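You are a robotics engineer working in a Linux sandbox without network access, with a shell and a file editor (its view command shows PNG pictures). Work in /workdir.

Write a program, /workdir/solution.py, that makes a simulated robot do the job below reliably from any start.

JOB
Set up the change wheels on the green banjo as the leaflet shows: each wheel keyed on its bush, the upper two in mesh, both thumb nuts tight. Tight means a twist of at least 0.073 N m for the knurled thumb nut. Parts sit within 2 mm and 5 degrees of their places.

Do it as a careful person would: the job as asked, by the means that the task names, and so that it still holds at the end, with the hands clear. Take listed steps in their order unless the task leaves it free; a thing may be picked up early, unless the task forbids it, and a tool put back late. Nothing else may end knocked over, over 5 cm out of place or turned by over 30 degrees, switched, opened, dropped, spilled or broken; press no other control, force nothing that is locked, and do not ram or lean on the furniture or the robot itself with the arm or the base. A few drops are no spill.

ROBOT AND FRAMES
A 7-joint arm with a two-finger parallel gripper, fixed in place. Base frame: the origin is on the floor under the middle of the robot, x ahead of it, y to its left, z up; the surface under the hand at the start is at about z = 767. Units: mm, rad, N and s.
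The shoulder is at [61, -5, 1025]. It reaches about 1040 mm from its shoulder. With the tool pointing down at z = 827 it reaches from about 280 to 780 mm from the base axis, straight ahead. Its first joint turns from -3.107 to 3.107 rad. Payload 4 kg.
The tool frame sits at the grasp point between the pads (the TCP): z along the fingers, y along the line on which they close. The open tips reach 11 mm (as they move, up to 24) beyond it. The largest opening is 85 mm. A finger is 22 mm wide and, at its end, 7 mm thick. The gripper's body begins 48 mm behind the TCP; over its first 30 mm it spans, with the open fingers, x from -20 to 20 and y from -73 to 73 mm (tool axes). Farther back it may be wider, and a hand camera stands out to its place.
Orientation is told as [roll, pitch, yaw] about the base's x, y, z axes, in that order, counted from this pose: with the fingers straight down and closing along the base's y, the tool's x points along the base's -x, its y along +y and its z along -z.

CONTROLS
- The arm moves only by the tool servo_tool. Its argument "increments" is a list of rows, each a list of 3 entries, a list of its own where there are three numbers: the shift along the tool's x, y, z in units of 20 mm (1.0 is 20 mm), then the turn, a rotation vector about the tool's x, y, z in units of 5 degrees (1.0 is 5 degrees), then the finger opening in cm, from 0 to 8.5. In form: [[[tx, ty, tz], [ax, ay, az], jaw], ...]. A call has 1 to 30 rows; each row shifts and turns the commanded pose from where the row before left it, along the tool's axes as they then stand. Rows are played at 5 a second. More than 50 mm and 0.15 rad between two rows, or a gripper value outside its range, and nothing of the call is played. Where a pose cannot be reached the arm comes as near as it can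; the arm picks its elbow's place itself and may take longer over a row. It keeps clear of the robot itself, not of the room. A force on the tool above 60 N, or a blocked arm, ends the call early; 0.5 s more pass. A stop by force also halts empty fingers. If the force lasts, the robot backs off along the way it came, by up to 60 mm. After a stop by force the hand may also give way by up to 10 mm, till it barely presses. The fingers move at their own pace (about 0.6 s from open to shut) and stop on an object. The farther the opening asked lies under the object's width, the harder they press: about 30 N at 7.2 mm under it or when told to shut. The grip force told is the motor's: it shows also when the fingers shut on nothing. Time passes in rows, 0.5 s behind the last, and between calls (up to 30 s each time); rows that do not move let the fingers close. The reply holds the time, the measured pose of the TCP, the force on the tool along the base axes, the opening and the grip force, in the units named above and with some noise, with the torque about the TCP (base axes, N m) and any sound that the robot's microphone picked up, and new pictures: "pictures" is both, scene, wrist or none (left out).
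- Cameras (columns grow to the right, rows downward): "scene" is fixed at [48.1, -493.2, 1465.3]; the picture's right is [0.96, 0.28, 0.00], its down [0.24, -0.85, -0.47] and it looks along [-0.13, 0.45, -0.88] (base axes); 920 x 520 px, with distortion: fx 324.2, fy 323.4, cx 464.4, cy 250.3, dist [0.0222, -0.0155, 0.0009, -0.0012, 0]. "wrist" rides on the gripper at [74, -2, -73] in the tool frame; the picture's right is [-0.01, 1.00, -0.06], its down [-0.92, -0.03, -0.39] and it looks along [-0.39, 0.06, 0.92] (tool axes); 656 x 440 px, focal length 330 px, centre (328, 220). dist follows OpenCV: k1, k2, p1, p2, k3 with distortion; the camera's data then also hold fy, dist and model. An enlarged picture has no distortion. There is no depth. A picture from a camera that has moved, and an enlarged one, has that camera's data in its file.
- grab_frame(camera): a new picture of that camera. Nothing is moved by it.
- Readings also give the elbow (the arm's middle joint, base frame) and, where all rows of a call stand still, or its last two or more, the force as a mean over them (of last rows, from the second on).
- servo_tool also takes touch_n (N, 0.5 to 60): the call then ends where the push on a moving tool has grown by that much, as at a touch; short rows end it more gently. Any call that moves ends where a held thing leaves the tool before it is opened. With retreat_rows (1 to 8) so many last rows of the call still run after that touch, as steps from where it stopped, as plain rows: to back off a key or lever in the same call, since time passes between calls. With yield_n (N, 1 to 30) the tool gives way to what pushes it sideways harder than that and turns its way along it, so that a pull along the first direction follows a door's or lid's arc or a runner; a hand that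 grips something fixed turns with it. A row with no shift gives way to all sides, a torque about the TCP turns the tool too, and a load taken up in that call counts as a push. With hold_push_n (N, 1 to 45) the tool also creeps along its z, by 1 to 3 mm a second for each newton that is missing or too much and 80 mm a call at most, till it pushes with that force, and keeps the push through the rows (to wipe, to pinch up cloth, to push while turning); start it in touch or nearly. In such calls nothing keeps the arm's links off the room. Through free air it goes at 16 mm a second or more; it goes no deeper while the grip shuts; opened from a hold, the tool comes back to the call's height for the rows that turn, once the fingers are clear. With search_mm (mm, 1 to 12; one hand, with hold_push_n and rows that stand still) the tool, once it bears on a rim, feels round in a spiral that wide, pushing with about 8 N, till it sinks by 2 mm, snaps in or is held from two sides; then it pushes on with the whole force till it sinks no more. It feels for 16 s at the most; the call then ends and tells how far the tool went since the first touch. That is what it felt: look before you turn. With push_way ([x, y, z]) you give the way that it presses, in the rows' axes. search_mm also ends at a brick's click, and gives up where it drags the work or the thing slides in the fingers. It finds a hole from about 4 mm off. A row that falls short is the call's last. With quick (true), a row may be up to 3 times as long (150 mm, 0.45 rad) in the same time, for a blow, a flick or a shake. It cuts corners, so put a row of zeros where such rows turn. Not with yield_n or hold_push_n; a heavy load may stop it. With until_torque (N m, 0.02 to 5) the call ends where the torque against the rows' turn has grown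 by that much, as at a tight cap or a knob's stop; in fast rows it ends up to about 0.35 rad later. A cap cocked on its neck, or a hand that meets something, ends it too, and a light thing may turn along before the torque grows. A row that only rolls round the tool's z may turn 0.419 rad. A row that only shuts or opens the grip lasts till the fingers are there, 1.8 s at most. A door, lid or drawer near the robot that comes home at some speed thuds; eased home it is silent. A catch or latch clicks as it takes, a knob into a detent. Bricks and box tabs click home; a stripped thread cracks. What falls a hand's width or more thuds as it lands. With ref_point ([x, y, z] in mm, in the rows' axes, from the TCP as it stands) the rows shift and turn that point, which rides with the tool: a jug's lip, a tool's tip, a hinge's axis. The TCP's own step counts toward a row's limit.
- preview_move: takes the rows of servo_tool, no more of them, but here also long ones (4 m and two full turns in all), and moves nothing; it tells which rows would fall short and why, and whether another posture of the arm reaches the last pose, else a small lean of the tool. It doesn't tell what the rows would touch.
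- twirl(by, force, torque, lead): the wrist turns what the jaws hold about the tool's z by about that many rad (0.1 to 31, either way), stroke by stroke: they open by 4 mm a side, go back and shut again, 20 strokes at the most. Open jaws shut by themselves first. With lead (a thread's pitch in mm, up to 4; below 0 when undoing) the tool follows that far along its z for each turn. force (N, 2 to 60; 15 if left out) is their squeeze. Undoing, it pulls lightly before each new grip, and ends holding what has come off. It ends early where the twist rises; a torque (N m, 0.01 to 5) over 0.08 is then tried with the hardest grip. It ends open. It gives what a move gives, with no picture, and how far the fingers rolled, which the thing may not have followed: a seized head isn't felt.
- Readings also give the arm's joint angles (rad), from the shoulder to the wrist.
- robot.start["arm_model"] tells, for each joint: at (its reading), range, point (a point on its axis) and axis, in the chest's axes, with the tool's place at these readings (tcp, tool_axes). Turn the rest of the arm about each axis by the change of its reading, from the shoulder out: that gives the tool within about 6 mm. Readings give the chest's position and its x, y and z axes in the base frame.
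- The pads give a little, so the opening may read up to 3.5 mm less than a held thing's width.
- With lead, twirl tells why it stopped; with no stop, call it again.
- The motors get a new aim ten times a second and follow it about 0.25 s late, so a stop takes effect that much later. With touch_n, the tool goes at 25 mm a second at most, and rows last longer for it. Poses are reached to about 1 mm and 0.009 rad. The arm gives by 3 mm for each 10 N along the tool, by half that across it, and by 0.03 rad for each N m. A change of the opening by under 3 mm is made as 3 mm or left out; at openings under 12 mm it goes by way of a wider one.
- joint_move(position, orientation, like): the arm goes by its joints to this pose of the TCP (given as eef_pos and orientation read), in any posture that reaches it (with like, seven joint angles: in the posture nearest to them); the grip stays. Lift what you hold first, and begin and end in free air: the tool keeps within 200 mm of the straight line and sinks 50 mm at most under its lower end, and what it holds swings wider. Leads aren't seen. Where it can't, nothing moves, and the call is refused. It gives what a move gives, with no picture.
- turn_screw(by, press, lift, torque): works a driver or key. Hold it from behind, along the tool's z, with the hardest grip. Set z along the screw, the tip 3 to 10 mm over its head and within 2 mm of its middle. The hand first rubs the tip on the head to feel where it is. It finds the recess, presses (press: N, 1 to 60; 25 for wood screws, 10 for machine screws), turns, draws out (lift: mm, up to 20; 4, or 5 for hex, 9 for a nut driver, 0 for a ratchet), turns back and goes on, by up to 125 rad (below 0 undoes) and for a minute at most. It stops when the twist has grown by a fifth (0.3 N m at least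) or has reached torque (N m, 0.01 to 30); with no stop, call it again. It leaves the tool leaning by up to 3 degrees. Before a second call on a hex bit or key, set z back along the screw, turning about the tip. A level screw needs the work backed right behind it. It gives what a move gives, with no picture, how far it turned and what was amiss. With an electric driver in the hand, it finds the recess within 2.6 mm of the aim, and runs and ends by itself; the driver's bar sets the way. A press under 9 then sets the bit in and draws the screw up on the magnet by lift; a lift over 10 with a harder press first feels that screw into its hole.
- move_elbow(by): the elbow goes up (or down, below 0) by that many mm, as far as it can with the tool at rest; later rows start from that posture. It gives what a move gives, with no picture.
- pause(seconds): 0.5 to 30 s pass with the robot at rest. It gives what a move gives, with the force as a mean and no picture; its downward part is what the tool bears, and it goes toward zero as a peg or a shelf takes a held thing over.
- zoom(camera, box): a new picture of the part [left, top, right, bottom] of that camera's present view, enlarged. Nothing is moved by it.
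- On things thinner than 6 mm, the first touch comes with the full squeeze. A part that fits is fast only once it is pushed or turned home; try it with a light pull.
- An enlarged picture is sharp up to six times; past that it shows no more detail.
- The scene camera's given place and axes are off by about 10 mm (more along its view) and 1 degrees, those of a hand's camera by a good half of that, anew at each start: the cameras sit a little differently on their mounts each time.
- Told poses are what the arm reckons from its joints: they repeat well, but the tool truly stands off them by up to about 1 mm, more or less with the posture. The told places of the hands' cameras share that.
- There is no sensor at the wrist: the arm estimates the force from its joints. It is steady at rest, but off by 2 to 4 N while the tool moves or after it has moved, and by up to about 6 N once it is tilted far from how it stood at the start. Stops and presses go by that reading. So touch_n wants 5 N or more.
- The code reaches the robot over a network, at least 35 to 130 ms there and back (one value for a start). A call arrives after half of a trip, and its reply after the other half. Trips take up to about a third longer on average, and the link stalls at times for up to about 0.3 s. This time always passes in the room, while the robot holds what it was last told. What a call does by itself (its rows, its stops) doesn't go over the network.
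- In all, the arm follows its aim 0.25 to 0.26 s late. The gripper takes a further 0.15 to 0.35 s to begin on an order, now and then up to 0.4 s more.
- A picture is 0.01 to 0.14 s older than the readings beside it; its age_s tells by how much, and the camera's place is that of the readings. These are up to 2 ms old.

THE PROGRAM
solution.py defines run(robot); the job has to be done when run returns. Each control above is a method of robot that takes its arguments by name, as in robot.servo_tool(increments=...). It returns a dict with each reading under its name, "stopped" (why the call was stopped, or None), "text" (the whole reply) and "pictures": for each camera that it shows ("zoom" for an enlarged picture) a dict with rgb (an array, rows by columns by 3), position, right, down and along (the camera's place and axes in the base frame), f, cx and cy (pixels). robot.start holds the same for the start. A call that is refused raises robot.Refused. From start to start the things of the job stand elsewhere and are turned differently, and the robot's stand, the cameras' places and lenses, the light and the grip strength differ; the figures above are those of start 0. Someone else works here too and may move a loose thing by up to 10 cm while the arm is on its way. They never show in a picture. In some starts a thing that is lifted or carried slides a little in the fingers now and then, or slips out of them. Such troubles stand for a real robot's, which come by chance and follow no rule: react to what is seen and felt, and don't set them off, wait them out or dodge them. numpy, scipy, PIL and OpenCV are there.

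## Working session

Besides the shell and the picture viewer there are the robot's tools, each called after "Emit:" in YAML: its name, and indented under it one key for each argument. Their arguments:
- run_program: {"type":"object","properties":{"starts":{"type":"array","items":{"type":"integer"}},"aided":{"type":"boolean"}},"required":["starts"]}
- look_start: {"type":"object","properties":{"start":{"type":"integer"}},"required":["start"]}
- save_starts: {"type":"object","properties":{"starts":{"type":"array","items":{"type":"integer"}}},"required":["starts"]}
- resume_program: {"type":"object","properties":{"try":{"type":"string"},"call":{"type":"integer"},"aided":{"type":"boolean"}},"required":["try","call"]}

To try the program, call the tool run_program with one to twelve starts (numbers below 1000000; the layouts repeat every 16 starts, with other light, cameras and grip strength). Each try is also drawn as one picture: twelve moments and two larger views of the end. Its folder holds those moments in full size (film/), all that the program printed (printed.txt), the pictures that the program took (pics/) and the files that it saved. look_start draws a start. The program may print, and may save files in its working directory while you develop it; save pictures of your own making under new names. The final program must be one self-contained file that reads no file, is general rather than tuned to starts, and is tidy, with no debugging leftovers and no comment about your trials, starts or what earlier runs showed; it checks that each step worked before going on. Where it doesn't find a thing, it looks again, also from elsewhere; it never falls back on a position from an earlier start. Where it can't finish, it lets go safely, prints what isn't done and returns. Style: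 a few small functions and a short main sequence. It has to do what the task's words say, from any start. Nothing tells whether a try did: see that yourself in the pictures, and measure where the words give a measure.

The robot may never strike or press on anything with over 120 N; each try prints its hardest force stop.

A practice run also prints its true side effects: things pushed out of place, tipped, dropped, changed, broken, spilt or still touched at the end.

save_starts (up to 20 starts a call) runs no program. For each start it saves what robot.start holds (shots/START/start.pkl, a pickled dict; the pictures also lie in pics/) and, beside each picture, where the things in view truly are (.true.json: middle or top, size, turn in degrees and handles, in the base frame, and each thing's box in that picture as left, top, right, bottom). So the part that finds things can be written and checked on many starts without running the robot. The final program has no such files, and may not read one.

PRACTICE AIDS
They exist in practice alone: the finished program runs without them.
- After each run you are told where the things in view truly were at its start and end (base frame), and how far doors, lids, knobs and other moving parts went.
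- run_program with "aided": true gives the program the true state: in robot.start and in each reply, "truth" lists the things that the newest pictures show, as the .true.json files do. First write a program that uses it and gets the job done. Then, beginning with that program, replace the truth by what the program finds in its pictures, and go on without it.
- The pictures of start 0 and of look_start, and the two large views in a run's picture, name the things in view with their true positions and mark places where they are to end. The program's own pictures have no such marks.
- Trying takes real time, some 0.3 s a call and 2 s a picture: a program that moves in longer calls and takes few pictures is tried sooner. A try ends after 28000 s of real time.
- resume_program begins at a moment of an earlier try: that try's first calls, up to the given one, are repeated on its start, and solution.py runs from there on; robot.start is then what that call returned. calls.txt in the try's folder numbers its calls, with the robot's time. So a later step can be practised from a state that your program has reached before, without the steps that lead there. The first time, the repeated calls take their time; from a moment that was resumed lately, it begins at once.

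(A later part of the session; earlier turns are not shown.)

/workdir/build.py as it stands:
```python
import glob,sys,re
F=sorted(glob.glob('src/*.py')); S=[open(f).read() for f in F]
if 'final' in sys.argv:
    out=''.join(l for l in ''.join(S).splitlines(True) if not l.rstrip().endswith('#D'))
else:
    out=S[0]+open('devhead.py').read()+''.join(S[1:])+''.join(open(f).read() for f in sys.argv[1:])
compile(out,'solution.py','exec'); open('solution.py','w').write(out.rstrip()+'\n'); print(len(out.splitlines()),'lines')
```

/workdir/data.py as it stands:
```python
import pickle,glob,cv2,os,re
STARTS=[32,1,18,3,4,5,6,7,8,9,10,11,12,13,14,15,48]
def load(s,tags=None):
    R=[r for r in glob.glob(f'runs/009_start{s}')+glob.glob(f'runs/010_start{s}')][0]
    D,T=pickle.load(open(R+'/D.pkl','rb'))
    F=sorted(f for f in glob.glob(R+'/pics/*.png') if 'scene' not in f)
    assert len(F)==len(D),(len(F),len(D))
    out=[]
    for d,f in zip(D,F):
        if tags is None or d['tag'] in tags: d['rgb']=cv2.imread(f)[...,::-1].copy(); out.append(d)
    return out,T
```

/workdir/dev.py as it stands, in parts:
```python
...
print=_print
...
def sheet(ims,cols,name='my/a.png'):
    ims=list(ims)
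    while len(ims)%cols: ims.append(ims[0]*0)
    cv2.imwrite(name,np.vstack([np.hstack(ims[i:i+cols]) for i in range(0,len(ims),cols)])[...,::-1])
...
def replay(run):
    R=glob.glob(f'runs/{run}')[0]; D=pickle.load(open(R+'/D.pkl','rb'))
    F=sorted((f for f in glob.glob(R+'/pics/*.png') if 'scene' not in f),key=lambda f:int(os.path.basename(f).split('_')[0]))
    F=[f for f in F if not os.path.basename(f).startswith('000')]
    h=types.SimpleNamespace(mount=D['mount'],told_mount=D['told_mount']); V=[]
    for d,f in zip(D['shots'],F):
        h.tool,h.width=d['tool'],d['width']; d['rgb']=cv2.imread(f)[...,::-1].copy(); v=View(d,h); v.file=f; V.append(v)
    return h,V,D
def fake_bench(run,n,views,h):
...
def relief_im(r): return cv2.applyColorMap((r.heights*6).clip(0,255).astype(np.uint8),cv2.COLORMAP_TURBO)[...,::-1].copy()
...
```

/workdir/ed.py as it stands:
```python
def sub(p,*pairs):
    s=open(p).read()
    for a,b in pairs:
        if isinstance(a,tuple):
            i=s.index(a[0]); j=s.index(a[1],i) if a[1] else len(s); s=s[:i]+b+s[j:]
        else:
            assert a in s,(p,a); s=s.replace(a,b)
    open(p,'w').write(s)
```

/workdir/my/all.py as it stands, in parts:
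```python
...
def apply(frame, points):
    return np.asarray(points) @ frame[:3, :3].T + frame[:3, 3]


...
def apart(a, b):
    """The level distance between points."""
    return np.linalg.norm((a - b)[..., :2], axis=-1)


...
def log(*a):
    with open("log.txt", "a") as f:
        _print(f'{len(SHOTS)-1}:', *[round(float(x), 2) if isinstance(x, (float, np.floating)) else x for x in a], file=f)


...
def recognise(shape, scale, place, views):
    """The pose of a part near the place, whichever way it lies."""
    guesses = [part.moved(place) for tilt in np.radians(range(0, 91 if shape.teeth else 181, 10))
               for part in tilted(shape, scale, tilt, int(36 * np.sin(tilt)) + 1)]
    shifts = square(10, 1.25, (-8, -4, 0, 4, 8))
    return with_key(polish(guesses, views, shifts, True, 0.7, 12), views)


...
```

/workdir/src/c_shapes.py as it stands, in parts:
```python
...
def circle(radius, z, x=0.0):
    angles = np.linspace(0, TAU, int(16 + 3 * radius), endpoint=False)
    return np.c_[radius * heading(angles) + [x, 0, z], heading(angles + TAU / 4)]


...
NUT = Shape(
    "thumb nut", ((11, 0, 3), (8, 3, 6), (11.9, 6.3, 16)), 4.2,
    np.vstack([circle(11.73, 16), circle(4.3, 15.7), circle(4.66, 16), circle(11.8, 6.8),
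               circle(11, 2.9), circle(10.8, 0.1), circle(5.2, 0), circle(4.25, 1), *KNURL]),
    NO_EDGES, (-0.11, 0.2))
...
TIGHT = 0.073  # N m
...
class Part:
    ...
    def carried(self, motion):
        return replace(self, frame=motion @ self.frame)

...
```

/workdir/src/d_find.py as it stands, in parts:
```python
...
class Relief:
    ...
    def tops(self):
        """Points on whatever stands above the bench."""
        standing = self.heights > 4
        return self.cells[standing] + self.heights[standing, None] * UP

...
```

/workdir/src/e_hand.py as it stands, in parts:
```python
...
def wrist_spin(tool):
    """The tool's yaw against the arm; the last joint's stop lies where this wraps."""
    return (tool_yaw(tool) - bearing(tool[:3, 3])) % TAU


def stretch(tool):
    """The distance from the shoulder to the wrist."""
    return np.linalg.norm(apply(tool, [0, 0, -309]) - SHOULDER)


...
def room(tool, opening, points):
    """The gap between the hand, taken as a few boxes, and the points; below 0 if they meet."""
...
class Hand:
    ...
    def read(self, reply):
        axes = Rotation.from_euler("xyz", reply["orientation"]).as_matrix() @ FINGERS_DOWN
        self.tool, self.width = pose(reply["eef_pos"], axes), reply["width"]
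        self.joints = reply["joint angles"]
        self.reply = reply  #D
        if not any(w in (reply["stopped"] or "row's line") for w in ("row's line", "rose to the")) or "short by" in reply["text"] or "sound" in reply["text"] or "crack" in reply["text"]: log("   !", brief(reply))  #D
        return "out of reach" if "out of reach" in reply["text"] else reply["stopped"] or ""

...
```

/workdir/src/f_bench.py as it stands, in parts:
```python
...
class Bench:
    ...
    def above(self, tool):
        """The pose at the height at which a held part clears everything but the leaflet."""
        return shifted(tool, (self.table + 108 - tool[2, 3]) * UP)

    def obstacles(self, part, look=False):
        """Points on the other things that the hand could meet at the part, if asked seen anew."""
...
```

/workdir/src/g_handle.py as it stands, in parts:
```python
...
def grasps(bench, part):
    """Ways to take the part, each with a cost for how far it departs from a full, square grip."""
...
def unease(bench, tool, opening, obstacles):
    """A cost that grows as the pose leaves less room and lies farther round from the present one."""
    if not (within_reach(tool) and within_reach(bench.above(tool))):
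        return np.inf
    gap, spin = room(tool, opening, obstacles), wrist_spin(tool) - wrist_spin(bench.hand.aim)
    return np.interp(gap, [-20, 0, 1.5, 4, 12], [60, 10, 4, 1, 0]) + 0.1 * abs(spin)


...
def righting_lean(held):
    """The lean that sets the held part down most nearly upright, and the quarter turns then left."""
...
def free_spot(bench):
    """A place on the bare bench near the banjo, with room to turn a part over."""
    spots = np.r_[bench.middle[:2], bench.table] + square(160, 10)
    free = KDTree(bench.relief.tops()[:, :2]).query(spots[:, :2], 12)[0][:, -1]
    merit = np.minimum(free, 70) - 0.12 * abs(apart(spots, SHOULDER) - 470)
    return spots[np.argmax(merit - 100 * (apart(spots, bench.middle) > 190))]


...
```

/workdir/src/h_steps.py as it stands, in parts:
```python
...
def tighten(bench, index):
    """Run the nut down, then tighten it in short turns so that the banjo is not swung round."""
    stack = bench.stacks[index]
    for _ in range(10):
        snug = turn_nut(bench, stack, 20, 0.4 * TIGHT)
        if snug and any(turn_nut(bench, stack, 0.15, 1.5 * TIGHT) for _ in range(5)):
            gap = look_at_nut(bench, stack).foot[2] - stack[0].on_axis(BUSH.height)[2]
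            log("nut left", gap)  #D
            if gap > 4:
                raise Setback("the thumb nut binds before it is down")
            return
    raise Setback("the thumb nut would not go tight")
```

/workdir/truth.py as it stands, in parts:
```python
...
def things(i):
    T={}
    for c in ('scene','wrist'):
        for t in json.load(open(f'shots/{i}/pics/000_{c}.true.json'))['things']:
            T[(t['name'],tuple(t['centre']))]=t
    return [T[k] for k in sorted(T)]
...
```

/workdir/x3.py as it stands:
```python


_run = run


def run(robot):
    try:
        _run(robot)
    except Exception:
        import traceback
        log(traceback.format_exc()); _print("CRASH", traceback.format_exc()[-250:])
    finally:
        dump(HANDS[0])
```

```bash
cd /workdir && grep -n "#####\|=====" runs/029_start48/log.txt | cut -c1-120; cat > t14.py <<'EOF'
from dev import *
run='029_start48'; h,V,D=replay(run)
W=[i for i in range(169,200) if 'zoom' not in V[i].file]; print(W)
b=fake_bench(run,612,[V[i] for i in W],h)
p=recognise(NUT,b.scale,np.array([416.,175,779]),V[266:268]); print(p.centre,p.axis,p.score)
b.views_around=lambda *a: V[268:274]; h.aim=V[273].tool
O=b.obstacles(p,look=True); res=[]
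for cost,tool in grasps(b,p):
    held=p.carried(np.linalg.inv(tool))
    if righting_lean(held)[1]==0 and cost<1: 
        loc=apply(np.linalg.inv(tool),O); g=np.array([room(tool,30,np.tile(o,(3,1))) for o in O]); k=g.argmin()
        print(round(cost,2),'spin',round(wrist_spin(tool),2),tool[2,:2],held.axis,'unease',unease(b,tool,30,O),'room',room(tool,30,O),O[k]-[0,0,b.table],stretch(tool),stretch(b.above(tool)))
im=relief_im(b.relief); c=((p.centre-b.relief.corner)[:2]/1.25).astype(int); cv2.circle(im,tuple(c.tolist()),10,(255,255,255),1); sheet([im],1)
EOF
python t14.py
```

```text
1:-1: ===== finding the banjo 0.0 0.43 call 0
12:51: ===== bush on stud A 174.2 19.84 call 124
23:64: ===== bush on stud B 232.6 26.46 call 157
29:73: ##### Setback at bush on stud B: stopped in row 4: the held thing left the tool; the commanded pose is now the me
40:108: ===== 30 tooth wheel on stud A 386.9 46.1 call 262
51:121: ===== 20 tooth wheel on stud B 438.5 51.44 call 297
65:140: ===== 24 tooth wheel on stud A 522.2 62.91 call 347
80:155: ===== 36 tooth wheel on stud B, in mesh 587.1 68.79 call 388
93:169: ##### Setback at 36 tooth wheel on stud B, in mesh: stopped in row 6: the held thing left the tool; the commande
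114:211: ===== thumb nut on stud A 788.2 89.77 call 532
125:224: ===== thumb nut A tight 836.5 96.12 call 567
140:237: ===== thumb nut on stud B 1097.3 98.15 call 612
182:307: ##### Setback at thumb nut on stud B: the thumb nut could not be gripped squarely t 1424.5 call 812
201:356: ===== thumb nut B tight 1605.6 168.16 call 936
216:369: ##### The wheels are set up. t 1857.1 call 982
[170, 171, 172, 173, 174, 175, 176, 177, 178, 179, 180, 181, 182, 183, 184, 185, 186, 187, 188, 189, 190, 191]
[418.76 175.75 778.27] [ 0.08 -1.    0.  ] 0.6699457828210161
0.83 spin 4.39 [0.83 0.  ] [-0.56  0.   -0.83] unease 12.600364512758237 room -0.9 [470.5   62.25  16.5 ] 399.1501840037944 394.86794326374206
0.28 spin 5.91 [0. 0.] [-0. -1. -0.] unease inf room 19.90564358622135 [383.    92.25  61.5 ] 407.6871614234225 429.77242235853333
0.55 spin 5.92 [0.27 0.  ] [ 0. -1. -0.] unease inf room 35.70733271657009 [383.    92.25  61.5 ] 487.0296260973284 504.0462387032127
0.55 spin 5.91 [-0.27  0.  ] [-0. -1. -0.] unease inf room 11.526952305127113 [383.    92.25  61.5 ] 327.03036301692623 351.8715850837279
0.87 spin 5.9 [-0.59  0.  ] [-0. -1. -0.] unease inf room 8.738217483028984 [383.    92.25  61.5 ] 231.20466677186525 250.86167099343493
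0.59 spin 1.23 [-0.59  0.  ] [ 0.81 -0.   -0.59] unease 10.410101980758718 room -0.15000000000000002 [383.    89.75  61.5 ] 376.0984346952363 388.4919723967743
0.28 spin 2.77 [0. 0.] [ 0.  1. -0.] unease 0.1887999011575727 room 19.905643586221334 [383.    92.25  61.5 ] 407.6871614234225 429.77242235853333
0.55 spin 2.76 [0.27 0.  ] [ 0.  1. -0.] unease inf room 11.526952305127132 [383.    92.25  61.5 ] 327.0303630169263 351.8715850837279
0.55 spin 2.77 [-0.27  0.  ] [-0.  1. -0.] unease 0.18925691562510077 room 35.70733271657 [383.    92.25  61.5 ] 487.02962609732833 504.0462387032126
0.87 spin 2.78 [-0.59  0.  ] [-0.  1. -0.] unease 3.1787785466785285 room 2.342513898143993 [546.75 211.    22.5 ] 584.075253554689 592.131642332601
```

View /workdir/my/a.png

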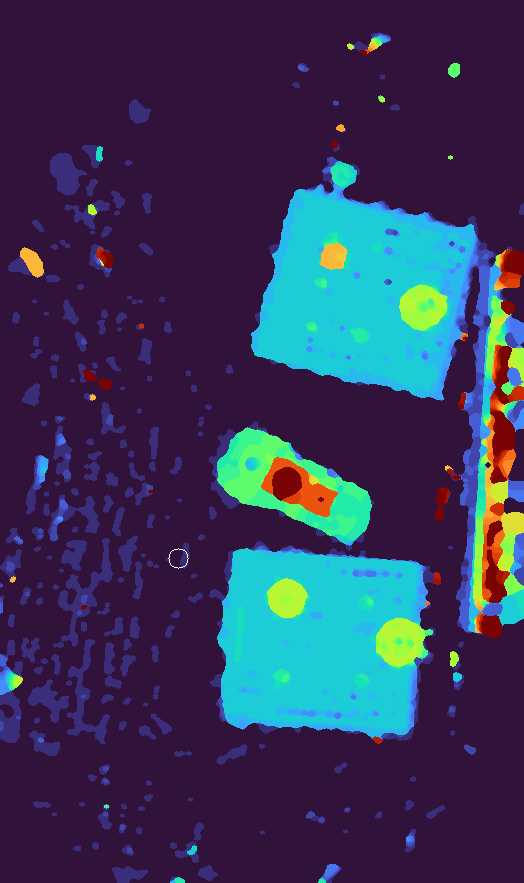

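```bash
cd /workdir && for s in 18 3 15 11; do echo "== $s"; grep -E "examine" runs/029_start$s/log.txt | cut -c1-120; done; ls runs/029_start18
```

```text
== 18
53: examine bush [ 375.49 -450.34  720.35] [ 0.29 -0.15  0.29] tilt 0.31 score 0.66
66: examine bush [ 382.49 -524.09  720.35] [-0.49 -0.04  0.48] tilt 0.03 score 0.75
79: examine 30 tooth wheel [638.99 -97.59 713.26] [ 0.1  -0.58  1.3 ] tilt 0.82 score 0.84
92: examine 20 tooth wheel [ 702.74 -225.09  713.26] [-0.18 -0.19  0.66] tilt 1.01 score 0.58
105: examine 24 tooth wheel [ 448.49 -436.09  714.76] [-0.34 -0.78 -0.38] tilt 0.63 score 0.94
124: examine 36 tooth wheel [705.24 -91.84 710.76] [-1.1  -2.06  1.15] tilt 21.49 score 0.82
138: examine thumb nut [ 296.24 -562.84  706.1 ] [-0.62 -0.71 -0.51] tilt 1.49 score 0.65
162: examine thumb nut [ 523.99 -476.84  706.1 ] [-0.37 -0.28 -0.68] tilt 1.51 score 0.65
== 3
53: examine bush [681.11  -9.58 720.17] [0.1  0.68 0.45] tilt 0.6 score 0.72
66: examine bush [521.11  10.17 720.17] [0.47 0.87 0.62] tilt 0.68 score 0.76
79: examine 30 tooth wheel [502.11 380.92 714.49] [-0.82 -0.31 -0.85] tilt 0.53 score 0.8
92: examine 20 tooth wheel [588.61 369.17 714.49] [-0.35 -0.2  -0.92] tilt 0.8 score 0.87
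123: examine 20 tooth wheel [630.32 381.04 714.49] [ 0.1   0.   -0.96] tilt 0.69 score 0.9
136: examine 24 tooth wheel [567.32 -96.96 714.49] [ 0.36  0.04 -0.64] tilt 0.9 score 0.88
153: examine 36 tooth wheel [685.57 401.79 702.84] [-0.87  0.29 -0.56] tilt 0.29 score 0.78
163: examine 36 tooth wheel [393.68 207.99 702.13] [ 0.15 -0.13  0.57] tilt 0.37 score 0.83
177: examine thumb nut [ 496.07 -106.46  716.18] [-0.09  0.22  0.59] tilt 0.22 score 0.64
201: examine thumb nut [ 667.82 -127.21  716.18] [-0.33 -0.04  0.52] tilt 1.19 score 0.61
== 15
47: examine bush [513.46 -78.27 709.7 ] [-0.36 -0.78 -0.25] tilt 0.67 score 0.75
60: examine bush [547.21  -0.27 698.83] [-0.56 -0.08 -0.12] tilt 0.5 score 0.72
73: examine 30 tooth wheel [534.96 388.48 704.06] [0.73 0.08 0.27] tilt 0.49 score 0.85
86: examine 20 tooth wheel [479.96 370.48 702.56] [0.19 0.27 1.6 ] tilt 1.44 score 0.78
99: examine 24 tooth wheel [633.71  -4.02 704.06] [-0.73  0.23 -1.2 ] tilt 1.34 score 0.85
116: examine 36 tooth wheel [642.46 378.48 702.56] [-0.95  0.67  2.59] tilt 0.37 score 0.55
130: examine thumb nut [673.21   5.23 705.73] [-1.24 -0.49 -0.37] tilt 1.94 score 0.64
156: examine thumb nut [600.46 -77.52 709.73] [ 0.18 -0.4  -4.28] tilt 2.0 score 0.65
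== 11
53: examine bush [ 303.41 -528.85  730.48] [-0.65 -0.73  0.05] tilt 0.06 score 0.75
66: examine bush [ 330.91 -501.35  730.48] [-0.41 -0.12  0.77] tilt 0.25 score 0.79
79: examine 30 tooth wheel [ 666.66 -272.35  724.95] [ 0.03  0.04 -0.77] tilt 1.09 score 0.78
92: examine 20 tooth wheel [ 672.91 -398.6   724.95] [ 0.63  0.46 -0.18] tilt 0.85 score 0.9
105: examine 24 tooth wheel [ 403.16 -550.6   724.95] [-0.44 -0.23  0.13] tilt 0.35 score 0.92
122: examine 36 tooth wheel [ 753.41 -308.85  726.45] [ 0.39 -0.87 -1.45] tilt 0.1 score 0.83
132: examine 36 tooth wheel [ 417.72 -305.16  713.83] [ 0.36  0.07 -0.03] tilt 0.62 score 0.78
146: examine thumb nut [ 337.16 -604.1   726.57] [-0.02  0.12  1.18] tilt 0.67 score 0.64
170: examine thumb nut [ 471.91 -594.85  726.57] [-1.19  0.2   1.16] tilt 0.35 score 0.64
D.pkl
calls.txt
film
film.png
green12.png
green44.png
green6.png
log.txt
pics
printed.txt
solution.py
state119.txt
state152.txt
state185.txt
state224.txt
state258.txt
state292.txt
state352.txt
state386.txt
state423.txt
state457.txt
```

```bash
cd /workdir && ls -d runs/*start18 runs/*start3 runs/*start15 runs/*start11; cat truth.py | head -20; cat data.py | head -30; python - <<'EOF'
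import json,glob
for s in (3,19,35,51):
    T={}
    for f in glob.glob(f'/workdir/shots/{s}/pics/*.true.json'):
        J=json.load(open(f)); J=J if isinstance(J,list) else J.get('things',J)
        for t in J: T[(t['name'],tuple(round(x) for x in (t.get('centre') or t.get('middle'))))]=1
    print(s,sorted((k[0][:11],k[1][:2]) for k in T))
EOF
```

```text
runs/008_start18
runs/009_start18
runs/009_start3
runs/010_start11
runs/010_start15
runs/011_start15
runs/012_start15
runs/013_start15
runs/014_start15
runs/015_start15
runs/029_start11
runs/029_start15
runs/029_start18
runs/029_start3
import json,pickle,numpy as np
def things(i):
    T={}
    for c in ('scene','wrist'):
        for t in json.load(open(f'shots/{i}/pics/000_{c}.true.json'))['things']:
            T[(t['name'],tuple(t['centre']))]=t
    return [T[k] for k in sorted(T)]
def start(i): return pickle.load(open(f'shots/{i}/start.pkl','rb'))
import pickle,glob,cv2,os,re
STARTS=[32,1,18,3,4,5,6,7,8,9,10,11,12,13,14,15,48]
def load(s,tags=None):
    R=[r for r in glob.glob(f'runs/009_start{s}')+glob.glob(f'runs/010_start{s}')][0]
    D,T=pickle.load(open(R+'/D.pkl','rb'))
    F=sorted(f for f in glob.glob(R+'/pics/*.png') if 'scene' not in f)
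    assert len(F)==len(D),(len(F),len(D))
    out=[]
    for d,f in zip(D,F):
        if tags is None or d['tag'] in tags: d['rgb']=cv2.imread(f)[...,::-1].copy(); out.append(d)
    return out,T
3 [('bush and nu', (596, -58)), ('gear banjo', (543, 107)), ('keyed bush', (521, 11)), ('keyed bush', (681, -8)), ('knurled thu', (496, -106)), ('knurled thu', (667, -126)), ('thirty toot', (501, 381)), ('thirty-six ', (627, 383)), ('thirty-thre', (659, -68)), ('twenty toot', (588, 370)), ('twenty-four', (567, -96))]
19 [('change whee', (560, 301)), ('gear banjo', (543, 107)), ('keyed bush', (521, 11)), ('keyed bush', (681, -8)), ('knurled thu', (496, -106)), ('knurled thu', (667, -126)), ('thirty toot', (501, 381)), ('thirty-six ', (627, 383)), ('twenty toot', (588, 370)), ('twenty-four', (567, -96)), ('twenty-seve', (525, 250))]
35 [('bush and nu', (596, -58)), ('change whee', (560, 301)), ('change whee', (828, 111)), ('gear banjo', (543, 107)), ('keyed bush', (521, 11)), ('keyed bush', (681, -8)), ('knurled thu', (495, -106)), ('knurled thu', (667, -126)), ('thirty toot', (501, 381)), ('thirty-six ', (627, 383)), ('thirty-thre', (659, -68)), ('twenty toot', (588, 369)), ('twenty-four', (567, -96)), ('twenty-seve', (525, 250))]
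51 [('change whee', (560, 301)), ('gear banjo', (543, 107)), ('keyed bush', (521, 11)), ('keyed bush', (681, -8)), ('knurled thu', (495, -106)), ('knurled thu', (667, -126)), ('thirty toot', (501, 381)), ('thirty-six ', (627, 383)), ('twenty toot', (588, 369)), ('twenty-four', (567, -96)), ('twenty-seve', (525, 250))]
```

```bash
cd /workdir && python - <<'EOF'
import pickle,glob,numpy as np
from truth import things
for R in sorted(glob.glob('runs/009_start*')+glob.glob('runs/010_start*')):
    s=int(R.split('start')[1]); D,T=pickle.load(open(R+'/D.pkl','rb'))
    S=sum((things(k) for k in range(s%16,56,16)),[])
    out=[]
    for t in T:
        same=[u for u in S if u['name']==t['name']]
        if same:
            d=min(np.linalg.norm(np.subtract(u['centre'],t['centre'])) for u in same)
            if d>5: out.append((t['name'],t['centre'],round(d)))
    if out: print(R,out)
EOF
```

```text
runs/009_start18 [('thirty-six tooth wheel', [788.0, -107.0, 703.0], 85)]
runs/009_start3 [('keyed bush', [531.0, -36.0, 720.0], 48)]
runs/010_start11 [('knurled thumb nut', [371.0, -635.0, 728.0], 46)]
runs/010_start15 [('keyed bush', [538.0, -94.0, 710.0], 30)]
```

```bash
cd /workdir && cat > moved.py <<'EOF'
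import glob,re,sys,numpy as np
from truth import things
for R in sorted(sum((glob.glob(f'runs/{r}_start*') for r in sys.argv[1:]),[])):
    s=int(R.split('start')[1]); S=np.array([u['centre'] for u in sum((things(k) for k in range(s%16,56,16)),[])])
    try: L=open(R+'/log.txt').read()
    except OSError: continue
    out=[]
    for step in L.split('=====')[2:]:
        for l in step.split('\n'):
            if 'examine' in l and float(l.split()[-1])>0.47:
                v=[np.array([float(x) for x in a.split()]) for a in re.findall(r'\[(.*?)\]',l)]; c=v[0]+v[1]; d=np.linalg.norm(S-c,axis=1).min()
                if d>5: out.append((step[:22].strip(),c.round().tolist(),round(d)))
                break
    print(R,out)
EOF
python moved.py 026 027 029
```

```text
runs/026_start0 []
runs/026_start13 []
runs/026_start2 []
runs/026_start32 []
runs/026_start5 []
runs/026_start9 [('bush on stud B 295.5', [525.0, -19.0, 713.0], 92)]
runs/027_start0 []
runs/027_start13 []
runs/027_start2 []
runs/027_start32 []
runs/027_start5 []
runs/029_start11 []
runs/029_start13 []
runs/029_start15 []
runs/029_start18 []
runs/029_start2 []
runs/029_start3 [('36 tooth wheel on stu', [685.0, 402.0, 702.0], 62)]
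runs/029_start48 []
runs/029_start5 [('bush on stud B 235.5', [653.0, -335.0, 797.0], 30)]
```

```bash
cd /workdir && cat > e1.py <<'EOF'
from ed import sub
sub('src/d_find.py',
('''        """Points on whatever stands above the bench."""
        standing = self.heights > 4''','''        """Points on the boards and on whatever is no higher than a part that stands on one."""
        standing = (self.heights > 4) & (self.heights < 46)'''))
sub('src/g_handle.py',
('''    """A place on the bare bench near the banjo, with room to turn a part over."""''','''    """A fresh place on the bare bench near the banjo, with room to turn a part over."""'''),
('''    return spots[np.argmax(merit - 100 * (apart(spots, bench.middle) > 190))]''',
'''    merit -= 15 * (apart(spots, bench.hand.tool[:3, 3]) < 50)
    return spots[np.argmax(merit - 100 * (apart(spots, bench.middle) > 190))]'''))
sub('src/h_steps.py',
('0.15, 1.5 * TIGHT) for _ in range(5))','0.1, 1.5 * TIGHT) for _ in range(8))'))
EOF
python e1.py && python build.py x3.py
```

```text
1471 lines
```

Emit:
run_program:
  starts: [64,65,68,70,71,72,73,74,76,78]

```text
start 64: the program ran to its end; ended at 1807 s after 869 calls; force stops 0; side effects: none; picture: runs/030_start64/film.png
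truly, at the start (base frame, mm): gear banjo middle [567.0, 85.0, 796.0], turned 26.0 degrees; keyed bush middle [703.0, -272.0, 779.0], turned -142.0 degrees; keyed bush middle [570.0, -135.0, 791.0], turned -37.0 degrees; thirty tooth wheel middle [500.0, 313.0, 784.0], turned 10.0 degrees; twenty-four tooth wheel middle [592.0, -85.0, 784.0], turned -163.0 degrees; twenty tooth wheel middle [705.0, 186.0, 784.0], turned 58.0 degrees; thirty-six tooth wheel middle [704.0, 324.0, 784.0], turned -30.0 degrees; knurled thumb nut middle [611.0, -203.0, 787.0], turned 1.0 degrees; knurled thumb nut middle [619.0, -303.0, 775.0], turned -47.0 degrees; twenty-seven tooth wheel middle [554.0, 223.0, 784.0], turned -72.0 degrees; change wheel board middle [597.0, 276.0, 776.0], turned -86.0 degrees; bush and nut board middle [652.0, -156.0, 777.0], turned -76.0 degrees; thirty-three tooth wheel middle [721.0, -139.0, 784.0], turned -70.0 degrees
truly, at the end (base frame, mm): gear banjo middle [568.0, 84.0, 796.0], turned 26.0 degrees; thirty tooth wheel middle [555.0, 78.0, 797.0], turned -5.0 degrees; twenty-four tooth wheel middle [555.0, 78.0, 807.0], turned -10.0 degrees; thirty-six tooth wheel middle [597.0, 98.0, 807.0], turned -156.0 degrees; knurled thumb nut middle [555.0, 78.0, 822.0], turned -32.0 degrees; knurled thumb nut middle [597.0, 99.0, 822.0], turned -29.0 degrees; twenty-seven tooth wheel middle [554.0, 223.0, 784.0], turned -72.0 degrees; change wheel board middle [597.0, 276.0, 776.0], turned -86.0 degrees; bush and nut board middle [652.0, -156.0, 777.0], turned -76.0 degrees; thirty-three tooth wheel middle [721.0, -139.0, 784.0], turned -70.0 degrees; change wheel train leaflet middle [894.0, 34.0, 914.0], turned -87.0 degrees
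Setback at bush on stud A: the fingers have missed the bush t 192.8 call 126
Setback at 30 tooth wheel on stud A: stopped in row 4: the held thing left the tool; the commanded pose is now the measured one t 415.1 call 266
Setback at 24 tooth wheel on stud A: stopped in row 15: the held thing left the tool; the commanded pose is now the measured one t 620.8 call 409
Setback at thumb nut on stud B: out of reach t 1301.5 call 692
The wheels are set up. t 1807.2 call 869

start 65: the program ran to its end; ended at 1341 s after 622 calls; force stops 0; side effects: none; picture: runs/030_start65/film.png
truly, at the start (base frame, mm): gear banjo middle [543.0, 146.0, 717.0], turned 14.0 degrees; keyed bush middle [550.0, -31.0, 713.0], turned 57.0 degrees; keyed bush middle [547.0, -104.0, 713.0], turned -93.0 degrees; thirty tooth wheel middle [562.0, 405.0, 707.0], turned 167.0 degrees; twenty-four tooth wheel middle [625.0, -115.0, 707.0], turned -122.0 degrees; twenty tooth wheel middle [622.0, 329.0, 707.0], turned 24.0 degrees; thirty-six tooth wheel middle [636.0, 401.0, 707.0], turned 83.0 degrees; knurled thumb nut middle [728.0, -4.0, 710.0], turned -179.0 degrees; knurled thumb nut middle [565.0, -156.0, 710.0], turned 95.0 degrees; twenty-seven tooth wheel middle [517.0, 281.0, 707.0], turned -77.0 degrees; change wheel board middle [562.0, 326.0, 699.0], turned -91.0 degrees
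truly, at the end (base frame, mm): gear banjo middle [543.0, 146.0, 717.0], turned 10.0 degrees; thirty tooth wheel middle [530.0, 144.0, 718.0], turned -50.0 degrees; twenty-four tooth wheel middle [530.0, 144.0, 728.0], turned -43.0 degrees; thirty-six tooth wheel middle [573.0, 152.0, 728.0], turned 130.0 degrees; knurled thumb nut middle [573.0, 152.0, 741.0], turned -169.0 degrees; knurled thumb nut middle [530.0, 144.0, 741.0], turned 22.0 degrees; twenty-seven tooth wheel middle [517.0, 281.0, 707.0], turned -77.0 degrees; change wheel board middle [562.0, 326.0, 699.0], turned -91.0 degrees; bush and nut board middle [642.0, -102.0, 699.0], turned -84.0 degrees; thirty-three tooth wheel middle [707.0, -95.0, 707.0], turned -78.0 degrees; change wheel train leaflet middle [870.0, 83.0, 815.0], turned -83.0 degrees
Setback at 30 tooth wheel on stud A: the fingers have missed the 30 tooth wheel t 320.3 call 209
The wheels are set up. t 1340.7 call 622

start 68: the program ran to its end; ended at 2476 s after 1722 calls; force stops 0; side effects: none; picture: runs/030_start68/film.png
truly, at the start (base frame, mm): gear banjo middle [487.0, -483.0, 705.0], turned -37.0 degrees; keyed bush middle [419.0, -605.0, 690.0], turned -92.0 degrees; keyed bush middle [273.0, -736.0, 701.0], turned 143.0 degrees; thirty tooth wheel middle [639.0, -245.0, 691.0], turned 108.0 degrees; twenty-four tooth wheel middle [379.0, -594.0, 695.0], turned -126.0 degrees; twenty tooth wheel middle [573.0, -297.0, 695.0], turned 136.0 degrees; thirty-six tooth wheel middle [682.0, -315.0, 695.0], turned -175.0 degrees; knurled thumb nut middle [261.0, -675.0, 698.0], turned 175.0 degrees; knurled thumb nut middle [289.0, -597.0, 698.0], turned -175.0 degrees; twenty-seven tooth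 wheel middle [553.0, -366.0, 695.0], turned -114.0 degrees; bush and nut board middle [305.0, -629.0, 688.0], turned -155.0 degrees; thirty-three tooth wheel middle [332.0, -686.0, 695.0], turned -149.0 degrees; change wheel board middle [613.0, -357.0, 688.0], turned -128.0 degrees; change wheel train leaflet middle [598.0, -688.0, 803.0], turned -138.0 degrees
truly, at the end (base frame, mm): gear banjo middle [487.0, -483.0, 705.0], turned -37.0 degrees; keyed bush middle [477.0, -476.0, 710.0], turned -68.0 degrees; keyed bush middle [368.0, -349.0, 689.0], turned 141.0 degrees; thirty tooth wheel middle [639.0, -245.0, 691.0], turned 108.0 degrees; twenty-four tooth wheel middle [379.0, -594.0, 695.0], turned -126.0 degrees; twenty tooth wheel middle [573.0, -297.0, 695.0], turned 136.0 degrees; thirty-six tooth wheel middle [682.0, -315.0, 695.0], turned -175.0 degrees; knurled thumb nut middle [261.0, -675.0, 698.0], turned 175.0 degrees; knurled thumb nut middle [289.0, -597.0, 698.0], turned -175.0 degrees; twenty-seven tooth wheel middle [553.0, -366.0, 695.0], turned -114.0 degrees; change wheel board middle [613.0, -357.0, 688.0], turned -128.0 degrees
Setback at bush on stud A: the bush is not where it was t 163.9 call 118
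Setback at bush on stud A: stopped in row 5: the held thing left the tool; the commanded pose is now the measured one t 316.3 call 219
Setback at bush on stud B: no loose bush is in sight t 661.4 call 459
Setback at bush on stud B: no loose bush is in sight t 975.0 call 674
Setback at bush on stud B: no loose bush is in sight t 1278.0 call 885
Setback at bush on stud B: no loose bush is in sight t 1581.7 call 1095
Setback at bush on stud B: no loose bush is in sight t 1868.0 call 1298
Setback at bush on stud B: no loose bush is in sight t 2171.3 call 1511
Setback at bush on stud B: no loose bush is in sight t 2464.0 call 1720
Not done: bush on stud B; 30 tooth wheel on stud A; 20 tooth wheel on stud B; 24 tooth wheel on stud A; 36 tooth wheel on stud B, in mesh; thumb nut on stud A; thumb nut A tight; thumb nut on stud B; thumb nut B tight t 2476.3 call 1722

start 70: the program ran to its end; ended at 1340 s after 601 calls; force stops 0; side effects: none; picture: runs/030_start70/film.png
truly, at the start (base frame, mm): gear banjo middle [397.0, -508.0, 712.0], turned -59.0 degrees; keyed bush middle [205.0, -706.0, 708.0], turned -37.0 degrees; keyed bush middle [113.0, -682.0, 708.0], turned -132.0 degrees; thirty tooth wheel middle [510.0, -354.0, 701.0], turned -53.0 degrees; twenty-four tooth wheel middle [150.0, -618.0, 701.0], turned 79.0 degrees; twenty tooth wheel middle [501.0, -457.0, 701.0], turned -33.0 degrees; thirty-six tooth wheel middle [630.0, -374.0, 701.0], turned 10.0 degrees; knurled thumb nut middle [213.0, -744.0, 704.0], turned -127.0 degrees; knurled thumb nut middle [225.0, -580.0, 704.0], turned 154.0 degrees; twenty-seven tooth wheel middle [465.0, -391.0, 701.0], turned -115.0 degrees; change wheel board middle [528.0, -383.0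, 694.0], turned -129.0 degrees; change wheel train leaflet middle [624.0, -653.0, 819.0], turned -138.0 degrees
truly, at the end (base frame, mm): gear banjo middle [396.0, -510.0, 712.0], turned -69.0 degrees; thirty tooth wheel middle [391.0, -497.0, 713.0], turned -41.0 degrees; twenty-four tooth wheel middle [391.0, -497.0, 722.0], turned -46.0 degrees; thirty-six tooth wheel middle [407.0, -537.0, 722.0], turned -99.0 degrees; knurled thumb nut middle [407.0, -538.0, 736.0], turned -148.0 degrees; knurled thumb nut middle [391.0, -497.0, 736.0], turned 117.0 degrees; twenty-seven tooth wheel middle [466.0, -391.0, 701.0], turned -115.0 degrees; change wheel board middle [528.0, -383.0, 694.0], turned -130.0 degrees; bush and nut board middle [216.0, -650.0, 694.0], turned -126.0 degrees; thirty-three tooth wheel middle [268.0, -689.0, 701.0], turned -120.0 degrees
Setback at 36 tooth wheel on stud B, in mesh: stopped in row 10: the held thing left the tool; the commanded pose is now the measured one t 508.9 call 325
The wheels are set up. t 1340.0 call 601

start 71: the program ran to its end; ended at 1530 s after 781 calls; force stops 0; side effects: none; picture: runs/030_start71/film.png
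truly, at the start (base frame, mm): gear banjo middle [461.0, -407.0, 818.0], turned 127.0 degrees; keyed bush middle [326.0, -534.0, 814.0], turned -83.0 degrees; keyed bush middle [266.0, -491.0, 814.0], turned -146.0 degrees; thirty tooth wheel middle [645.0, -321.0, 807.0], turned -65.0 degrees; twenty-four tooth wheel middle [373.0, -557.0, 807.0], turned 73.0 degrees; twenty tooth wheel middle [670.0, -411.0, 807.0], turned -69.0 degrees; thirty-six tooth wheel middle [731.0, -236.0, 807.0], turned -123.0 degrees; knurled thumb nut middle [436.0, -586.0, 810.0], turned 83.0 degrees; knurled thumb nut middle [235.0, -703.0, 801.0], turned 136.0 degrees; twenty-seven tooth wheel middle [577.0, -276.0, 807.0], turned -140.0 degrees; change wheel board middle [644.0, -296.0, 798.0], turned -154.0 degrees
truly, at the end (base frame, mm): gear banjo middle [462.0, -408.0, 818.0], turned 115.0 degrees; thirty tooth wheel middle [468.0, -422.0, 819.0], turned -122.0 degrees; twenty-four tooth wheel middle [468.0, -421.0, 830.0], turned -118.0 degrees; thirty-six tooth wheel middle [448.0, -378.0, 830.0], turned -66.0 degrees; knurled thumb nut middle [468.0, -422.0, 845.0], turned 81.0 degrees; knurled thumb nut middle [448.0, -378.0, 845.0], turned 141.0 degrees; twenty-seven tooth wheel middle [577.0, -276.0, 807.0], turned -140.0 degrees; change wheel board middle [644.0, -296.0, 798.0], turned -154.0 degrees; bush and nut board middle [299.0, -603.0, 799.0], turned -132.0 degrees; thirty-three tooth wheel middle [353.0, -650.0, 807.0], turned -126.0 degrees
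Setback at bush on stud A: the fingers have missed the bush t 200.4 call 143
Setback at 24 tooth wheel on stud A: stopped in row 5: the held thing left the tool; the commanded pose is now the measured one t 559.7 call 385
The wheels are set up. t 1530.4 call 781

start 72: the program did not end by itself; ended at 171 s after 124 calls; force stops 0; side effects: none; picture: runs/030_start72/film.png
truly, at the start (base frame, mm): gear banjo middle [524.0, -88.0, 742.0], turned 4.0 degrees; keyed bush middle [502.0, -437.0, 738.0], turned -157.0 degrees; keyed bush middle [493.0, -399.0, 738.0], turned 147.0 degrees; thirty tooth wheel middle [504.0, 118.0, 731.0], turned -5.0 degrees; twenty-four tooth wheel middle [534.0, -260.0, 731.0], turned 73.0 degrees; twenty tooth wheel middle [655.0, -4.0, 731.0], turned 129.0 degrees; thirty-six tooth wheel middle [630.0, 159.0, 731.0], turned -41.0 degrees; knurled thumb nut middle [624.0, -257.0, 734.0], turned -117.0 degrees; knurled thumb nut middle [528.0, -335.0, 734.0], turned 59.0 degrees; bush and nut board middle [558.0, -344.0, 724.0], turned -78.0 degrees; thirty-three tooth wheel middle [622.0, -331.0, 731.0], turned -72.0 degrees
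truly, at the end (base frame, mm): gear banjo middle [524.0, -88.0, 742.0], turned 4.0 degrees; keyed bush middle [502.0, -437.0, 738.0], turned -157.0 degrees; keyed bush middle [493.0, -399.0, 738.0], turned 147.0 degrees; thirty tooth wheel middle [504.0, 118.0, 731.0], turned -5.0 degrees; twenty-four tooth wheel middle [534.0, -260.0, 731.0], turned 73.0 degrees; twenty tooth wheel middle [655.0, -4.0, 731.0], turned 129.0 degrees; thirty-six tooth wheel middle [630.0, 159.0, 731.0], turned -41.0 degrees; knurled thumb nut middle [624.0, -257.0, 734.0], turned -117.0 degrees; knurled thumb nut middle [528.0, -335.0, 734.0], turned 59.0 degrees; twenty-seven tooth wheel middle [534.0, 21.0, 731.0], turned -77.0 degrees; change wheel board middle [578.0, 66.0, 723.0], turned -91.0 degrees; change wheel train leaflet middle [829.0, -124.0, 850.0], turned -98.0 degrees; thirty-three tooth wheel middle [622.0, -331.0, 731.0], turned -72.0 degrees; bush and nut board middle [558.0, -344.0, 724.0], turned -78.0 degrees

start 73: the program did not end by itself; ended at 448 s after 299 calls; force stops 0; side effects: none; picture: runs/030_start73/film.png
truly, at the start (base frame, mm): gear banjo middle [540.0, 70.0, 731.0], turned 10.0 degrees; keyed bush middle [508.0, -130.0, 727.0], turned -163.0 degrees; keyed bush middle [541.0, -265.0, 727.0], turned -72.0 degrees; thirty tooth wheel middle [592.0, 355.0, 716.0], turned -177.0 degrees; twenty-four tooth wheel middle [582.0, -124.0, 720.0], turned 47.0 degrees; twenty tooth wheel middle [524.0, 262.0, 720.0], turned 159.0 degrees; thirty-six tooth wheel middle [669.0, 324.0, 720.0], turned 166.0 degrees; knurled thumb nut middle [620.0, -281.0, 723.0], turned -51.0 degrees; knurled thumb nut middle [646.0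, -108.0, 723.0], turned -54.0 degrees; twenty-seven tooth wheel middle [564.0, 199.0, 720.0], turned -78.0 degrees; change wheel board middle [609.0, 245.0, 713.0], turned -92.0 degrees
truly, at the end (base frame, mm): gear banjo middle [540.0, 70.0, 731.0], turned 10.0 degrees; keyed bush middle [526.0, 68.0, 736.0], turned -140.0 degrees; keyed bush middle [570.0, 76.0, 736.0], turned -21.0 degrees; thirty tooth wheel middle [526.0, 68.0, 732.0], turned -142.0 degrees; twenty-four tooth wheel middle [582.0, -124.0, 720.0], turned 47.0 degrees; twenty tooth wheel middle [758.0, 108.0, 720.0], turned -178.0 degrees; thirty-six tooth wheel middle [669.0, 324.0, 720.0], turned 166.0 degrees; knurled thumb nut middle [620.0, -281.0, 723.0], turned -51.0 degrees; knurled thumb nut middle [646.0, -108.0, 723.0], turned -54.0 degrees; twenty-seven tooth wheel middle [564.0, 199.0, 720.0], turned -78.0 degrees; change wheel board middle [609.0, 245.0, 713.0], turned -92.0 degrees
Setback at 20 tooth wheel on stud B: stopped in row 21: the held thing left the tool; the commanded pose is now the measured one t 392.7 call 251

start 74: the program ran to its end; ended at 1275 s after 602 calls; force stops 0; side effects: none; picture: runs/030_start74/film.png
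truly, at the start (base frame, mm): gear banjo middle [472.0, -398.0, 802.0], turned -157.0 degrees; keyed bush middle [438.0, -557.0, 797.0], turned 62.0 degrees; keyed bush middle [235.0, -590.0, 797.0], turned -16.0 degrees; thirty tooth wheel middle [672.0, -137.0, 790.0], turned -147.0 degrees; twenty-four tooth wheel middle [269.0, -535.0, 790.0], turned -13.0 degrees; twenty tooth wheel middle [715.0, -320.0, 790.0], turned -48.0 degrees; thirty-six tooth wheel middle [758.0, -202.0, 790.0], turned -45.0 degrees; knurled thumb nut middle [284.0, -670.0, 794.0], turned 62.0 degrees; knurled thumb nut middle [455.0, -592.0, 794.0], turned 110.0 degrees; twenty-seven tooth wheel middle [602.0, -257.0, 790.0], turned -120.0 degrees; change wheel board middle [670.0, -253.0, 782.0], turned -134.0 degrees
truly, at the end (base frame, mm): gear banjo middle [470.0, -400.0, 802.0], turned -166.0 degrees; thirty tooth wheel middle [484.0, -396.0, 803.0], turned 11.0 degrees; twenty-four tooth wheel middle [484.0, -396.0, 813.0], turned 6.0 degrees; thirty-six tooth wheel middle [438.0, -408.0, 813.0], turned 15.0 degrees; knurled thumb nut middle [484.0, -396.0, 828.0], turned 81.0 degrees; knurled thumb nut middle [438.0, -408.0, 828.0], turned 131.0 degrees; twenty-seven tooth wheel middle [602.0, -257.0, 790.0], turned -120.0 degrees; bush and nut board middle [335.0, -580.0, 783.0], turned -136.0 degrees; thirty-three tooth wheel middle [384.0, -631.0, 790.0], turned -130.0 degrees; change wheel board middle [670.0, -253.0, 782.0], turned -134.0 degrees
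Setback at 20 tooth wheel on stud B: stopped in row 2: the held thing left the tool; the commanded pose is now the measured one t 360.7 call 247
The wheels are set up. t 1275.2 call 602

start 76: the program did not end by itself; ended at 317 s after 233 calls; force stops 0; side effects: none; picture: runs/030_start76/film.png
truly, at the start (base frame, mm): gear banjo middle [444.0, -271.0, 686.0], turned -12.0 degrees; keyed bush middle [364.0, -549.0, 682.0], turned 146.0 degrees; keyed bush middle [297.0, -428.0, 682.0], turned -58.0 degrees; thirty tooth wheel middle [606.0, -65.0, 676.0], turned -151.0 degrees; twenty-four tooth wheel middle [360.0, -461.0, 676.0], turned -35.0 degrees; twenty tooth wheel middle [594.0, -190.0, 676.0], turned 110.0 degrees; thirty-six tooth wheel middle [669.0, -217.0, 676.0], turned -107.0 degrees; knurled thumb nut middle [295.0, -540.0, 679.0], turned 135.0 degrees; knurled thumb nut middle [396.0, -360.0, 667.0], turned 15.0 degrees; twenty-seven tooth wheel middle [574.0, -134.0, 676.0], turned -126.0 degrees; change wheel board middle [637.0, -137.0, 668.0], turned -140.0 degrees; change wheel train leaflet middle [714.0, -472.0, 782.0], turned -133.0 degrees; bush and nut board middle [363.0, -475.0, 669.0], turned -129.0 degrees; thirty-three tooth wheel middle [414.0, -516.0, 676.0], turned -123.0 degrees
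truly, at the end (base frame, mm): gear banjo middle [445.0, -271.0, 686.0], turned -12.0 degrees; keyed bush middle [474.0, -278.0, 691.0], turned 167.0 degrees; keyed bush middle [432.0, -269.0, 691.0], turned -42.0 degrees; thirty tooth wheel middle [606.0, -65.0, 676.0], turned -151.0 degrees; twenty-four tooth wheel middle [360.0, -461.0, 676.0], turned -35.0 degrees; twenty tooth wheel middle [594.0, -190.0, 676.0], turned 110.0 degrees; thirty-six tooth wheel middle [669.0, -217.0, 676.0], turned -107.0 degrees; knurled thumb nut middle [295.0, -540.0, 679.0], turned 135.0 degrees; knurled thumb nut middle [396.0, -360.0, 667.0], turned 15.0 degrees; twenty-seven tooth wheel middle [574.0, -134.0, 676.0], turned -126.0 degrees; change wheel board middle [637.0, -137.0, 668.0], turned -140.0 degrees
Setback at 30 tooth wheel on stud A: out of reach t 262.5 call 186

start 78: the program ran to its end; ended at 1283 s after 641 calls; force stops 0; side effects: none; picture: runs/030_start78/film.png
truly, at the start (base frame, mm): gear banjo middle [475.0, -329.0, 681.0], turned -95.0 degrees; keyed bush middle [326.0, -531.0, 678.0], turned -66.0 degrees; keyed bush middle [350.0, -503.0, 678.0], turned 113.0 degrees; thirty tooth wheel middle [609.0, -131.0, 671.0], turned 127.0 degrees; twenty-four tooth wheel middle [451.0, -487.0, 671.0], turned 176.0 degrees; twenty tooth wheel middle [617.0, -233.0, 671.0], turned -158.0 degrees; thirty-six tooth wheel middle [704.0, -213.0, 671.0], turned 5.0 degrees; knurled thumb nut middle [325.0, -593.0, 674.0], turned 89.0 degrees; knurled thumb nut middle [486.0, -513.0, 674.0], turned -37.0 degrees; bush and nut board middle [373.0, -518.0, 664.0], turned -137.0 degrees; thirty-three tooth wheel middle [416.0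, -565.0, 671.0], turned -131.0 degrees; twenty-seven tooth wheel middle [561.0, -206.0, 671.0], turned -109.0 degrees; change wheel board middle [620.0, -191.0, 664.0], turned -123.0 degrees; change wheel train leaflet middle [674.0, -514.0, 778.0], turned -131.0 degrees
truly, at the end (base frame, mm): gear banjo middle [473.0, -333.0, 681.0], turned -97.0 degrees; thirty tooth wheel middle [474.0, -319.0, 682.0], turned 144.0 degrees; twenty-four tooth wheel middle [474.0, -319.0, 692.0], turned 146.0 degrees; thirty-six tooth wheel middle [469.0, -361.0, 692.0], turned -63.0 degrees; knurled thumb nut middle [469.0, -362.0, 705.0], turned 123.0 degrees; knurled thumb nut middle [475.0, -320.0, 705.0], turned -11.0 degrees; twenty-seven tooth wheel middle [559.0, -207.0, 671.0], turned -108.0 degrees; bush and nut board middle [373.0, -518.0, 664.0], turned -137.0 degrees; change wheel board middle [618.0, -191.0, 664.0], turned -122.0 degrees; thirty-three tooth wheel middle [416.0, -565.0, 671.0], turned -131.0 degrees; change wheel train leaflet middle [674.0, -514.0, 778.0], turned -131.0 degrees
Setback at 30 tooth wheel on stud A: stopped in row 4: the held thing left the tool; the commanded pose is now the measured one t 318.4 call 212
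Setback at 30 tooth wheel on stud A: stopped in row 3: the held thing left the tool; the commanded pose is now the measured one t 420.2 call 286
The wheels are set up. t 1282.7 call 641
```

```bash
cd /workdir && for s in 72 73 76; do echo "== $s"; ls runs/030_start$s | tr '\n' ' '; echo; tail -2 runs/030_start$s/calls.txt | cut -c1-150; tail -3 runs/030_start$s/printed.txt | cut -c1-200; tail -2 runs/030_start$s/log.txt | cut -c1-150; done; free -m; cat /sys/fs/cgroup/memory.max /sys/fs/cgroup/memory.peak /sys/fs/cgroup/memory.events 2>/dev/null; df -h /workdir | tail -1; du -sh runs; dmesg 2>/dev/null | tail -5
```

```text
== 72
calls.txt film film.png green12.png green44.png green6.png log.txt pics printed.txt solution.py 
123 170.9 s servo_tool
124 171.1 s zoom
51: banjo 0.9544 0.80 [509.78 -88.54 734.92]
51: leaflet 409 311 [-0.86  0.12  0.5 ] [300.72 105.56   5.63]
== 73
calls.txt film film.png green12.png green44.png green6.png log.txt pics printed.txt solution.py state122.txt state155.txt state188.txt state224.txt 
298 447.6 s servo_tool
299 447.7 s grab_frame
Setback at 20 tooth wheel on stud B: stopped in row 21: the held thing left the tool; the commanded pose is now the measured one t 392.7 call 251
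100:    ! ft_force: [-0.6, 1.5, 0.5] | ft_torque: [-0.24, -0.1, 0.07] | stopped in row 21: the held thing left the tool
100: ##### Setback at 20 tooth wheel on stud B: stopped in row 21: the held thing left the tool; the commanded pose is now the measured one t 392.7 ca
== 76
calls.txt film film.png green38.png green6.png log.txt pics printed.txt solution.py state103.txt state143.txt state185.txt 
232 316.9 s servo_tool
233 317.0 s grab_frame
Setback at 30 tooth wheel on stud A: out of reach t 262.5 call 186
71:    ! ft_force: [1.6, 0.1, 0.7] | ft_torque: [0.06, 0.28, -0.13] | out of reach, approached as far as the arm can: row 13 (row 13: joint 7 at its e
71: ##### Setback at 30 tooth wheel on stud A: out of reach t 262.5 call 186
               total        used        free      shared  buff/cache   available
Mem:            3983         358        3608          13         253        3625
Swap:              0           0           0
/dev/vda        252G  6.8G   75G   9% /
4.7G	runs
```

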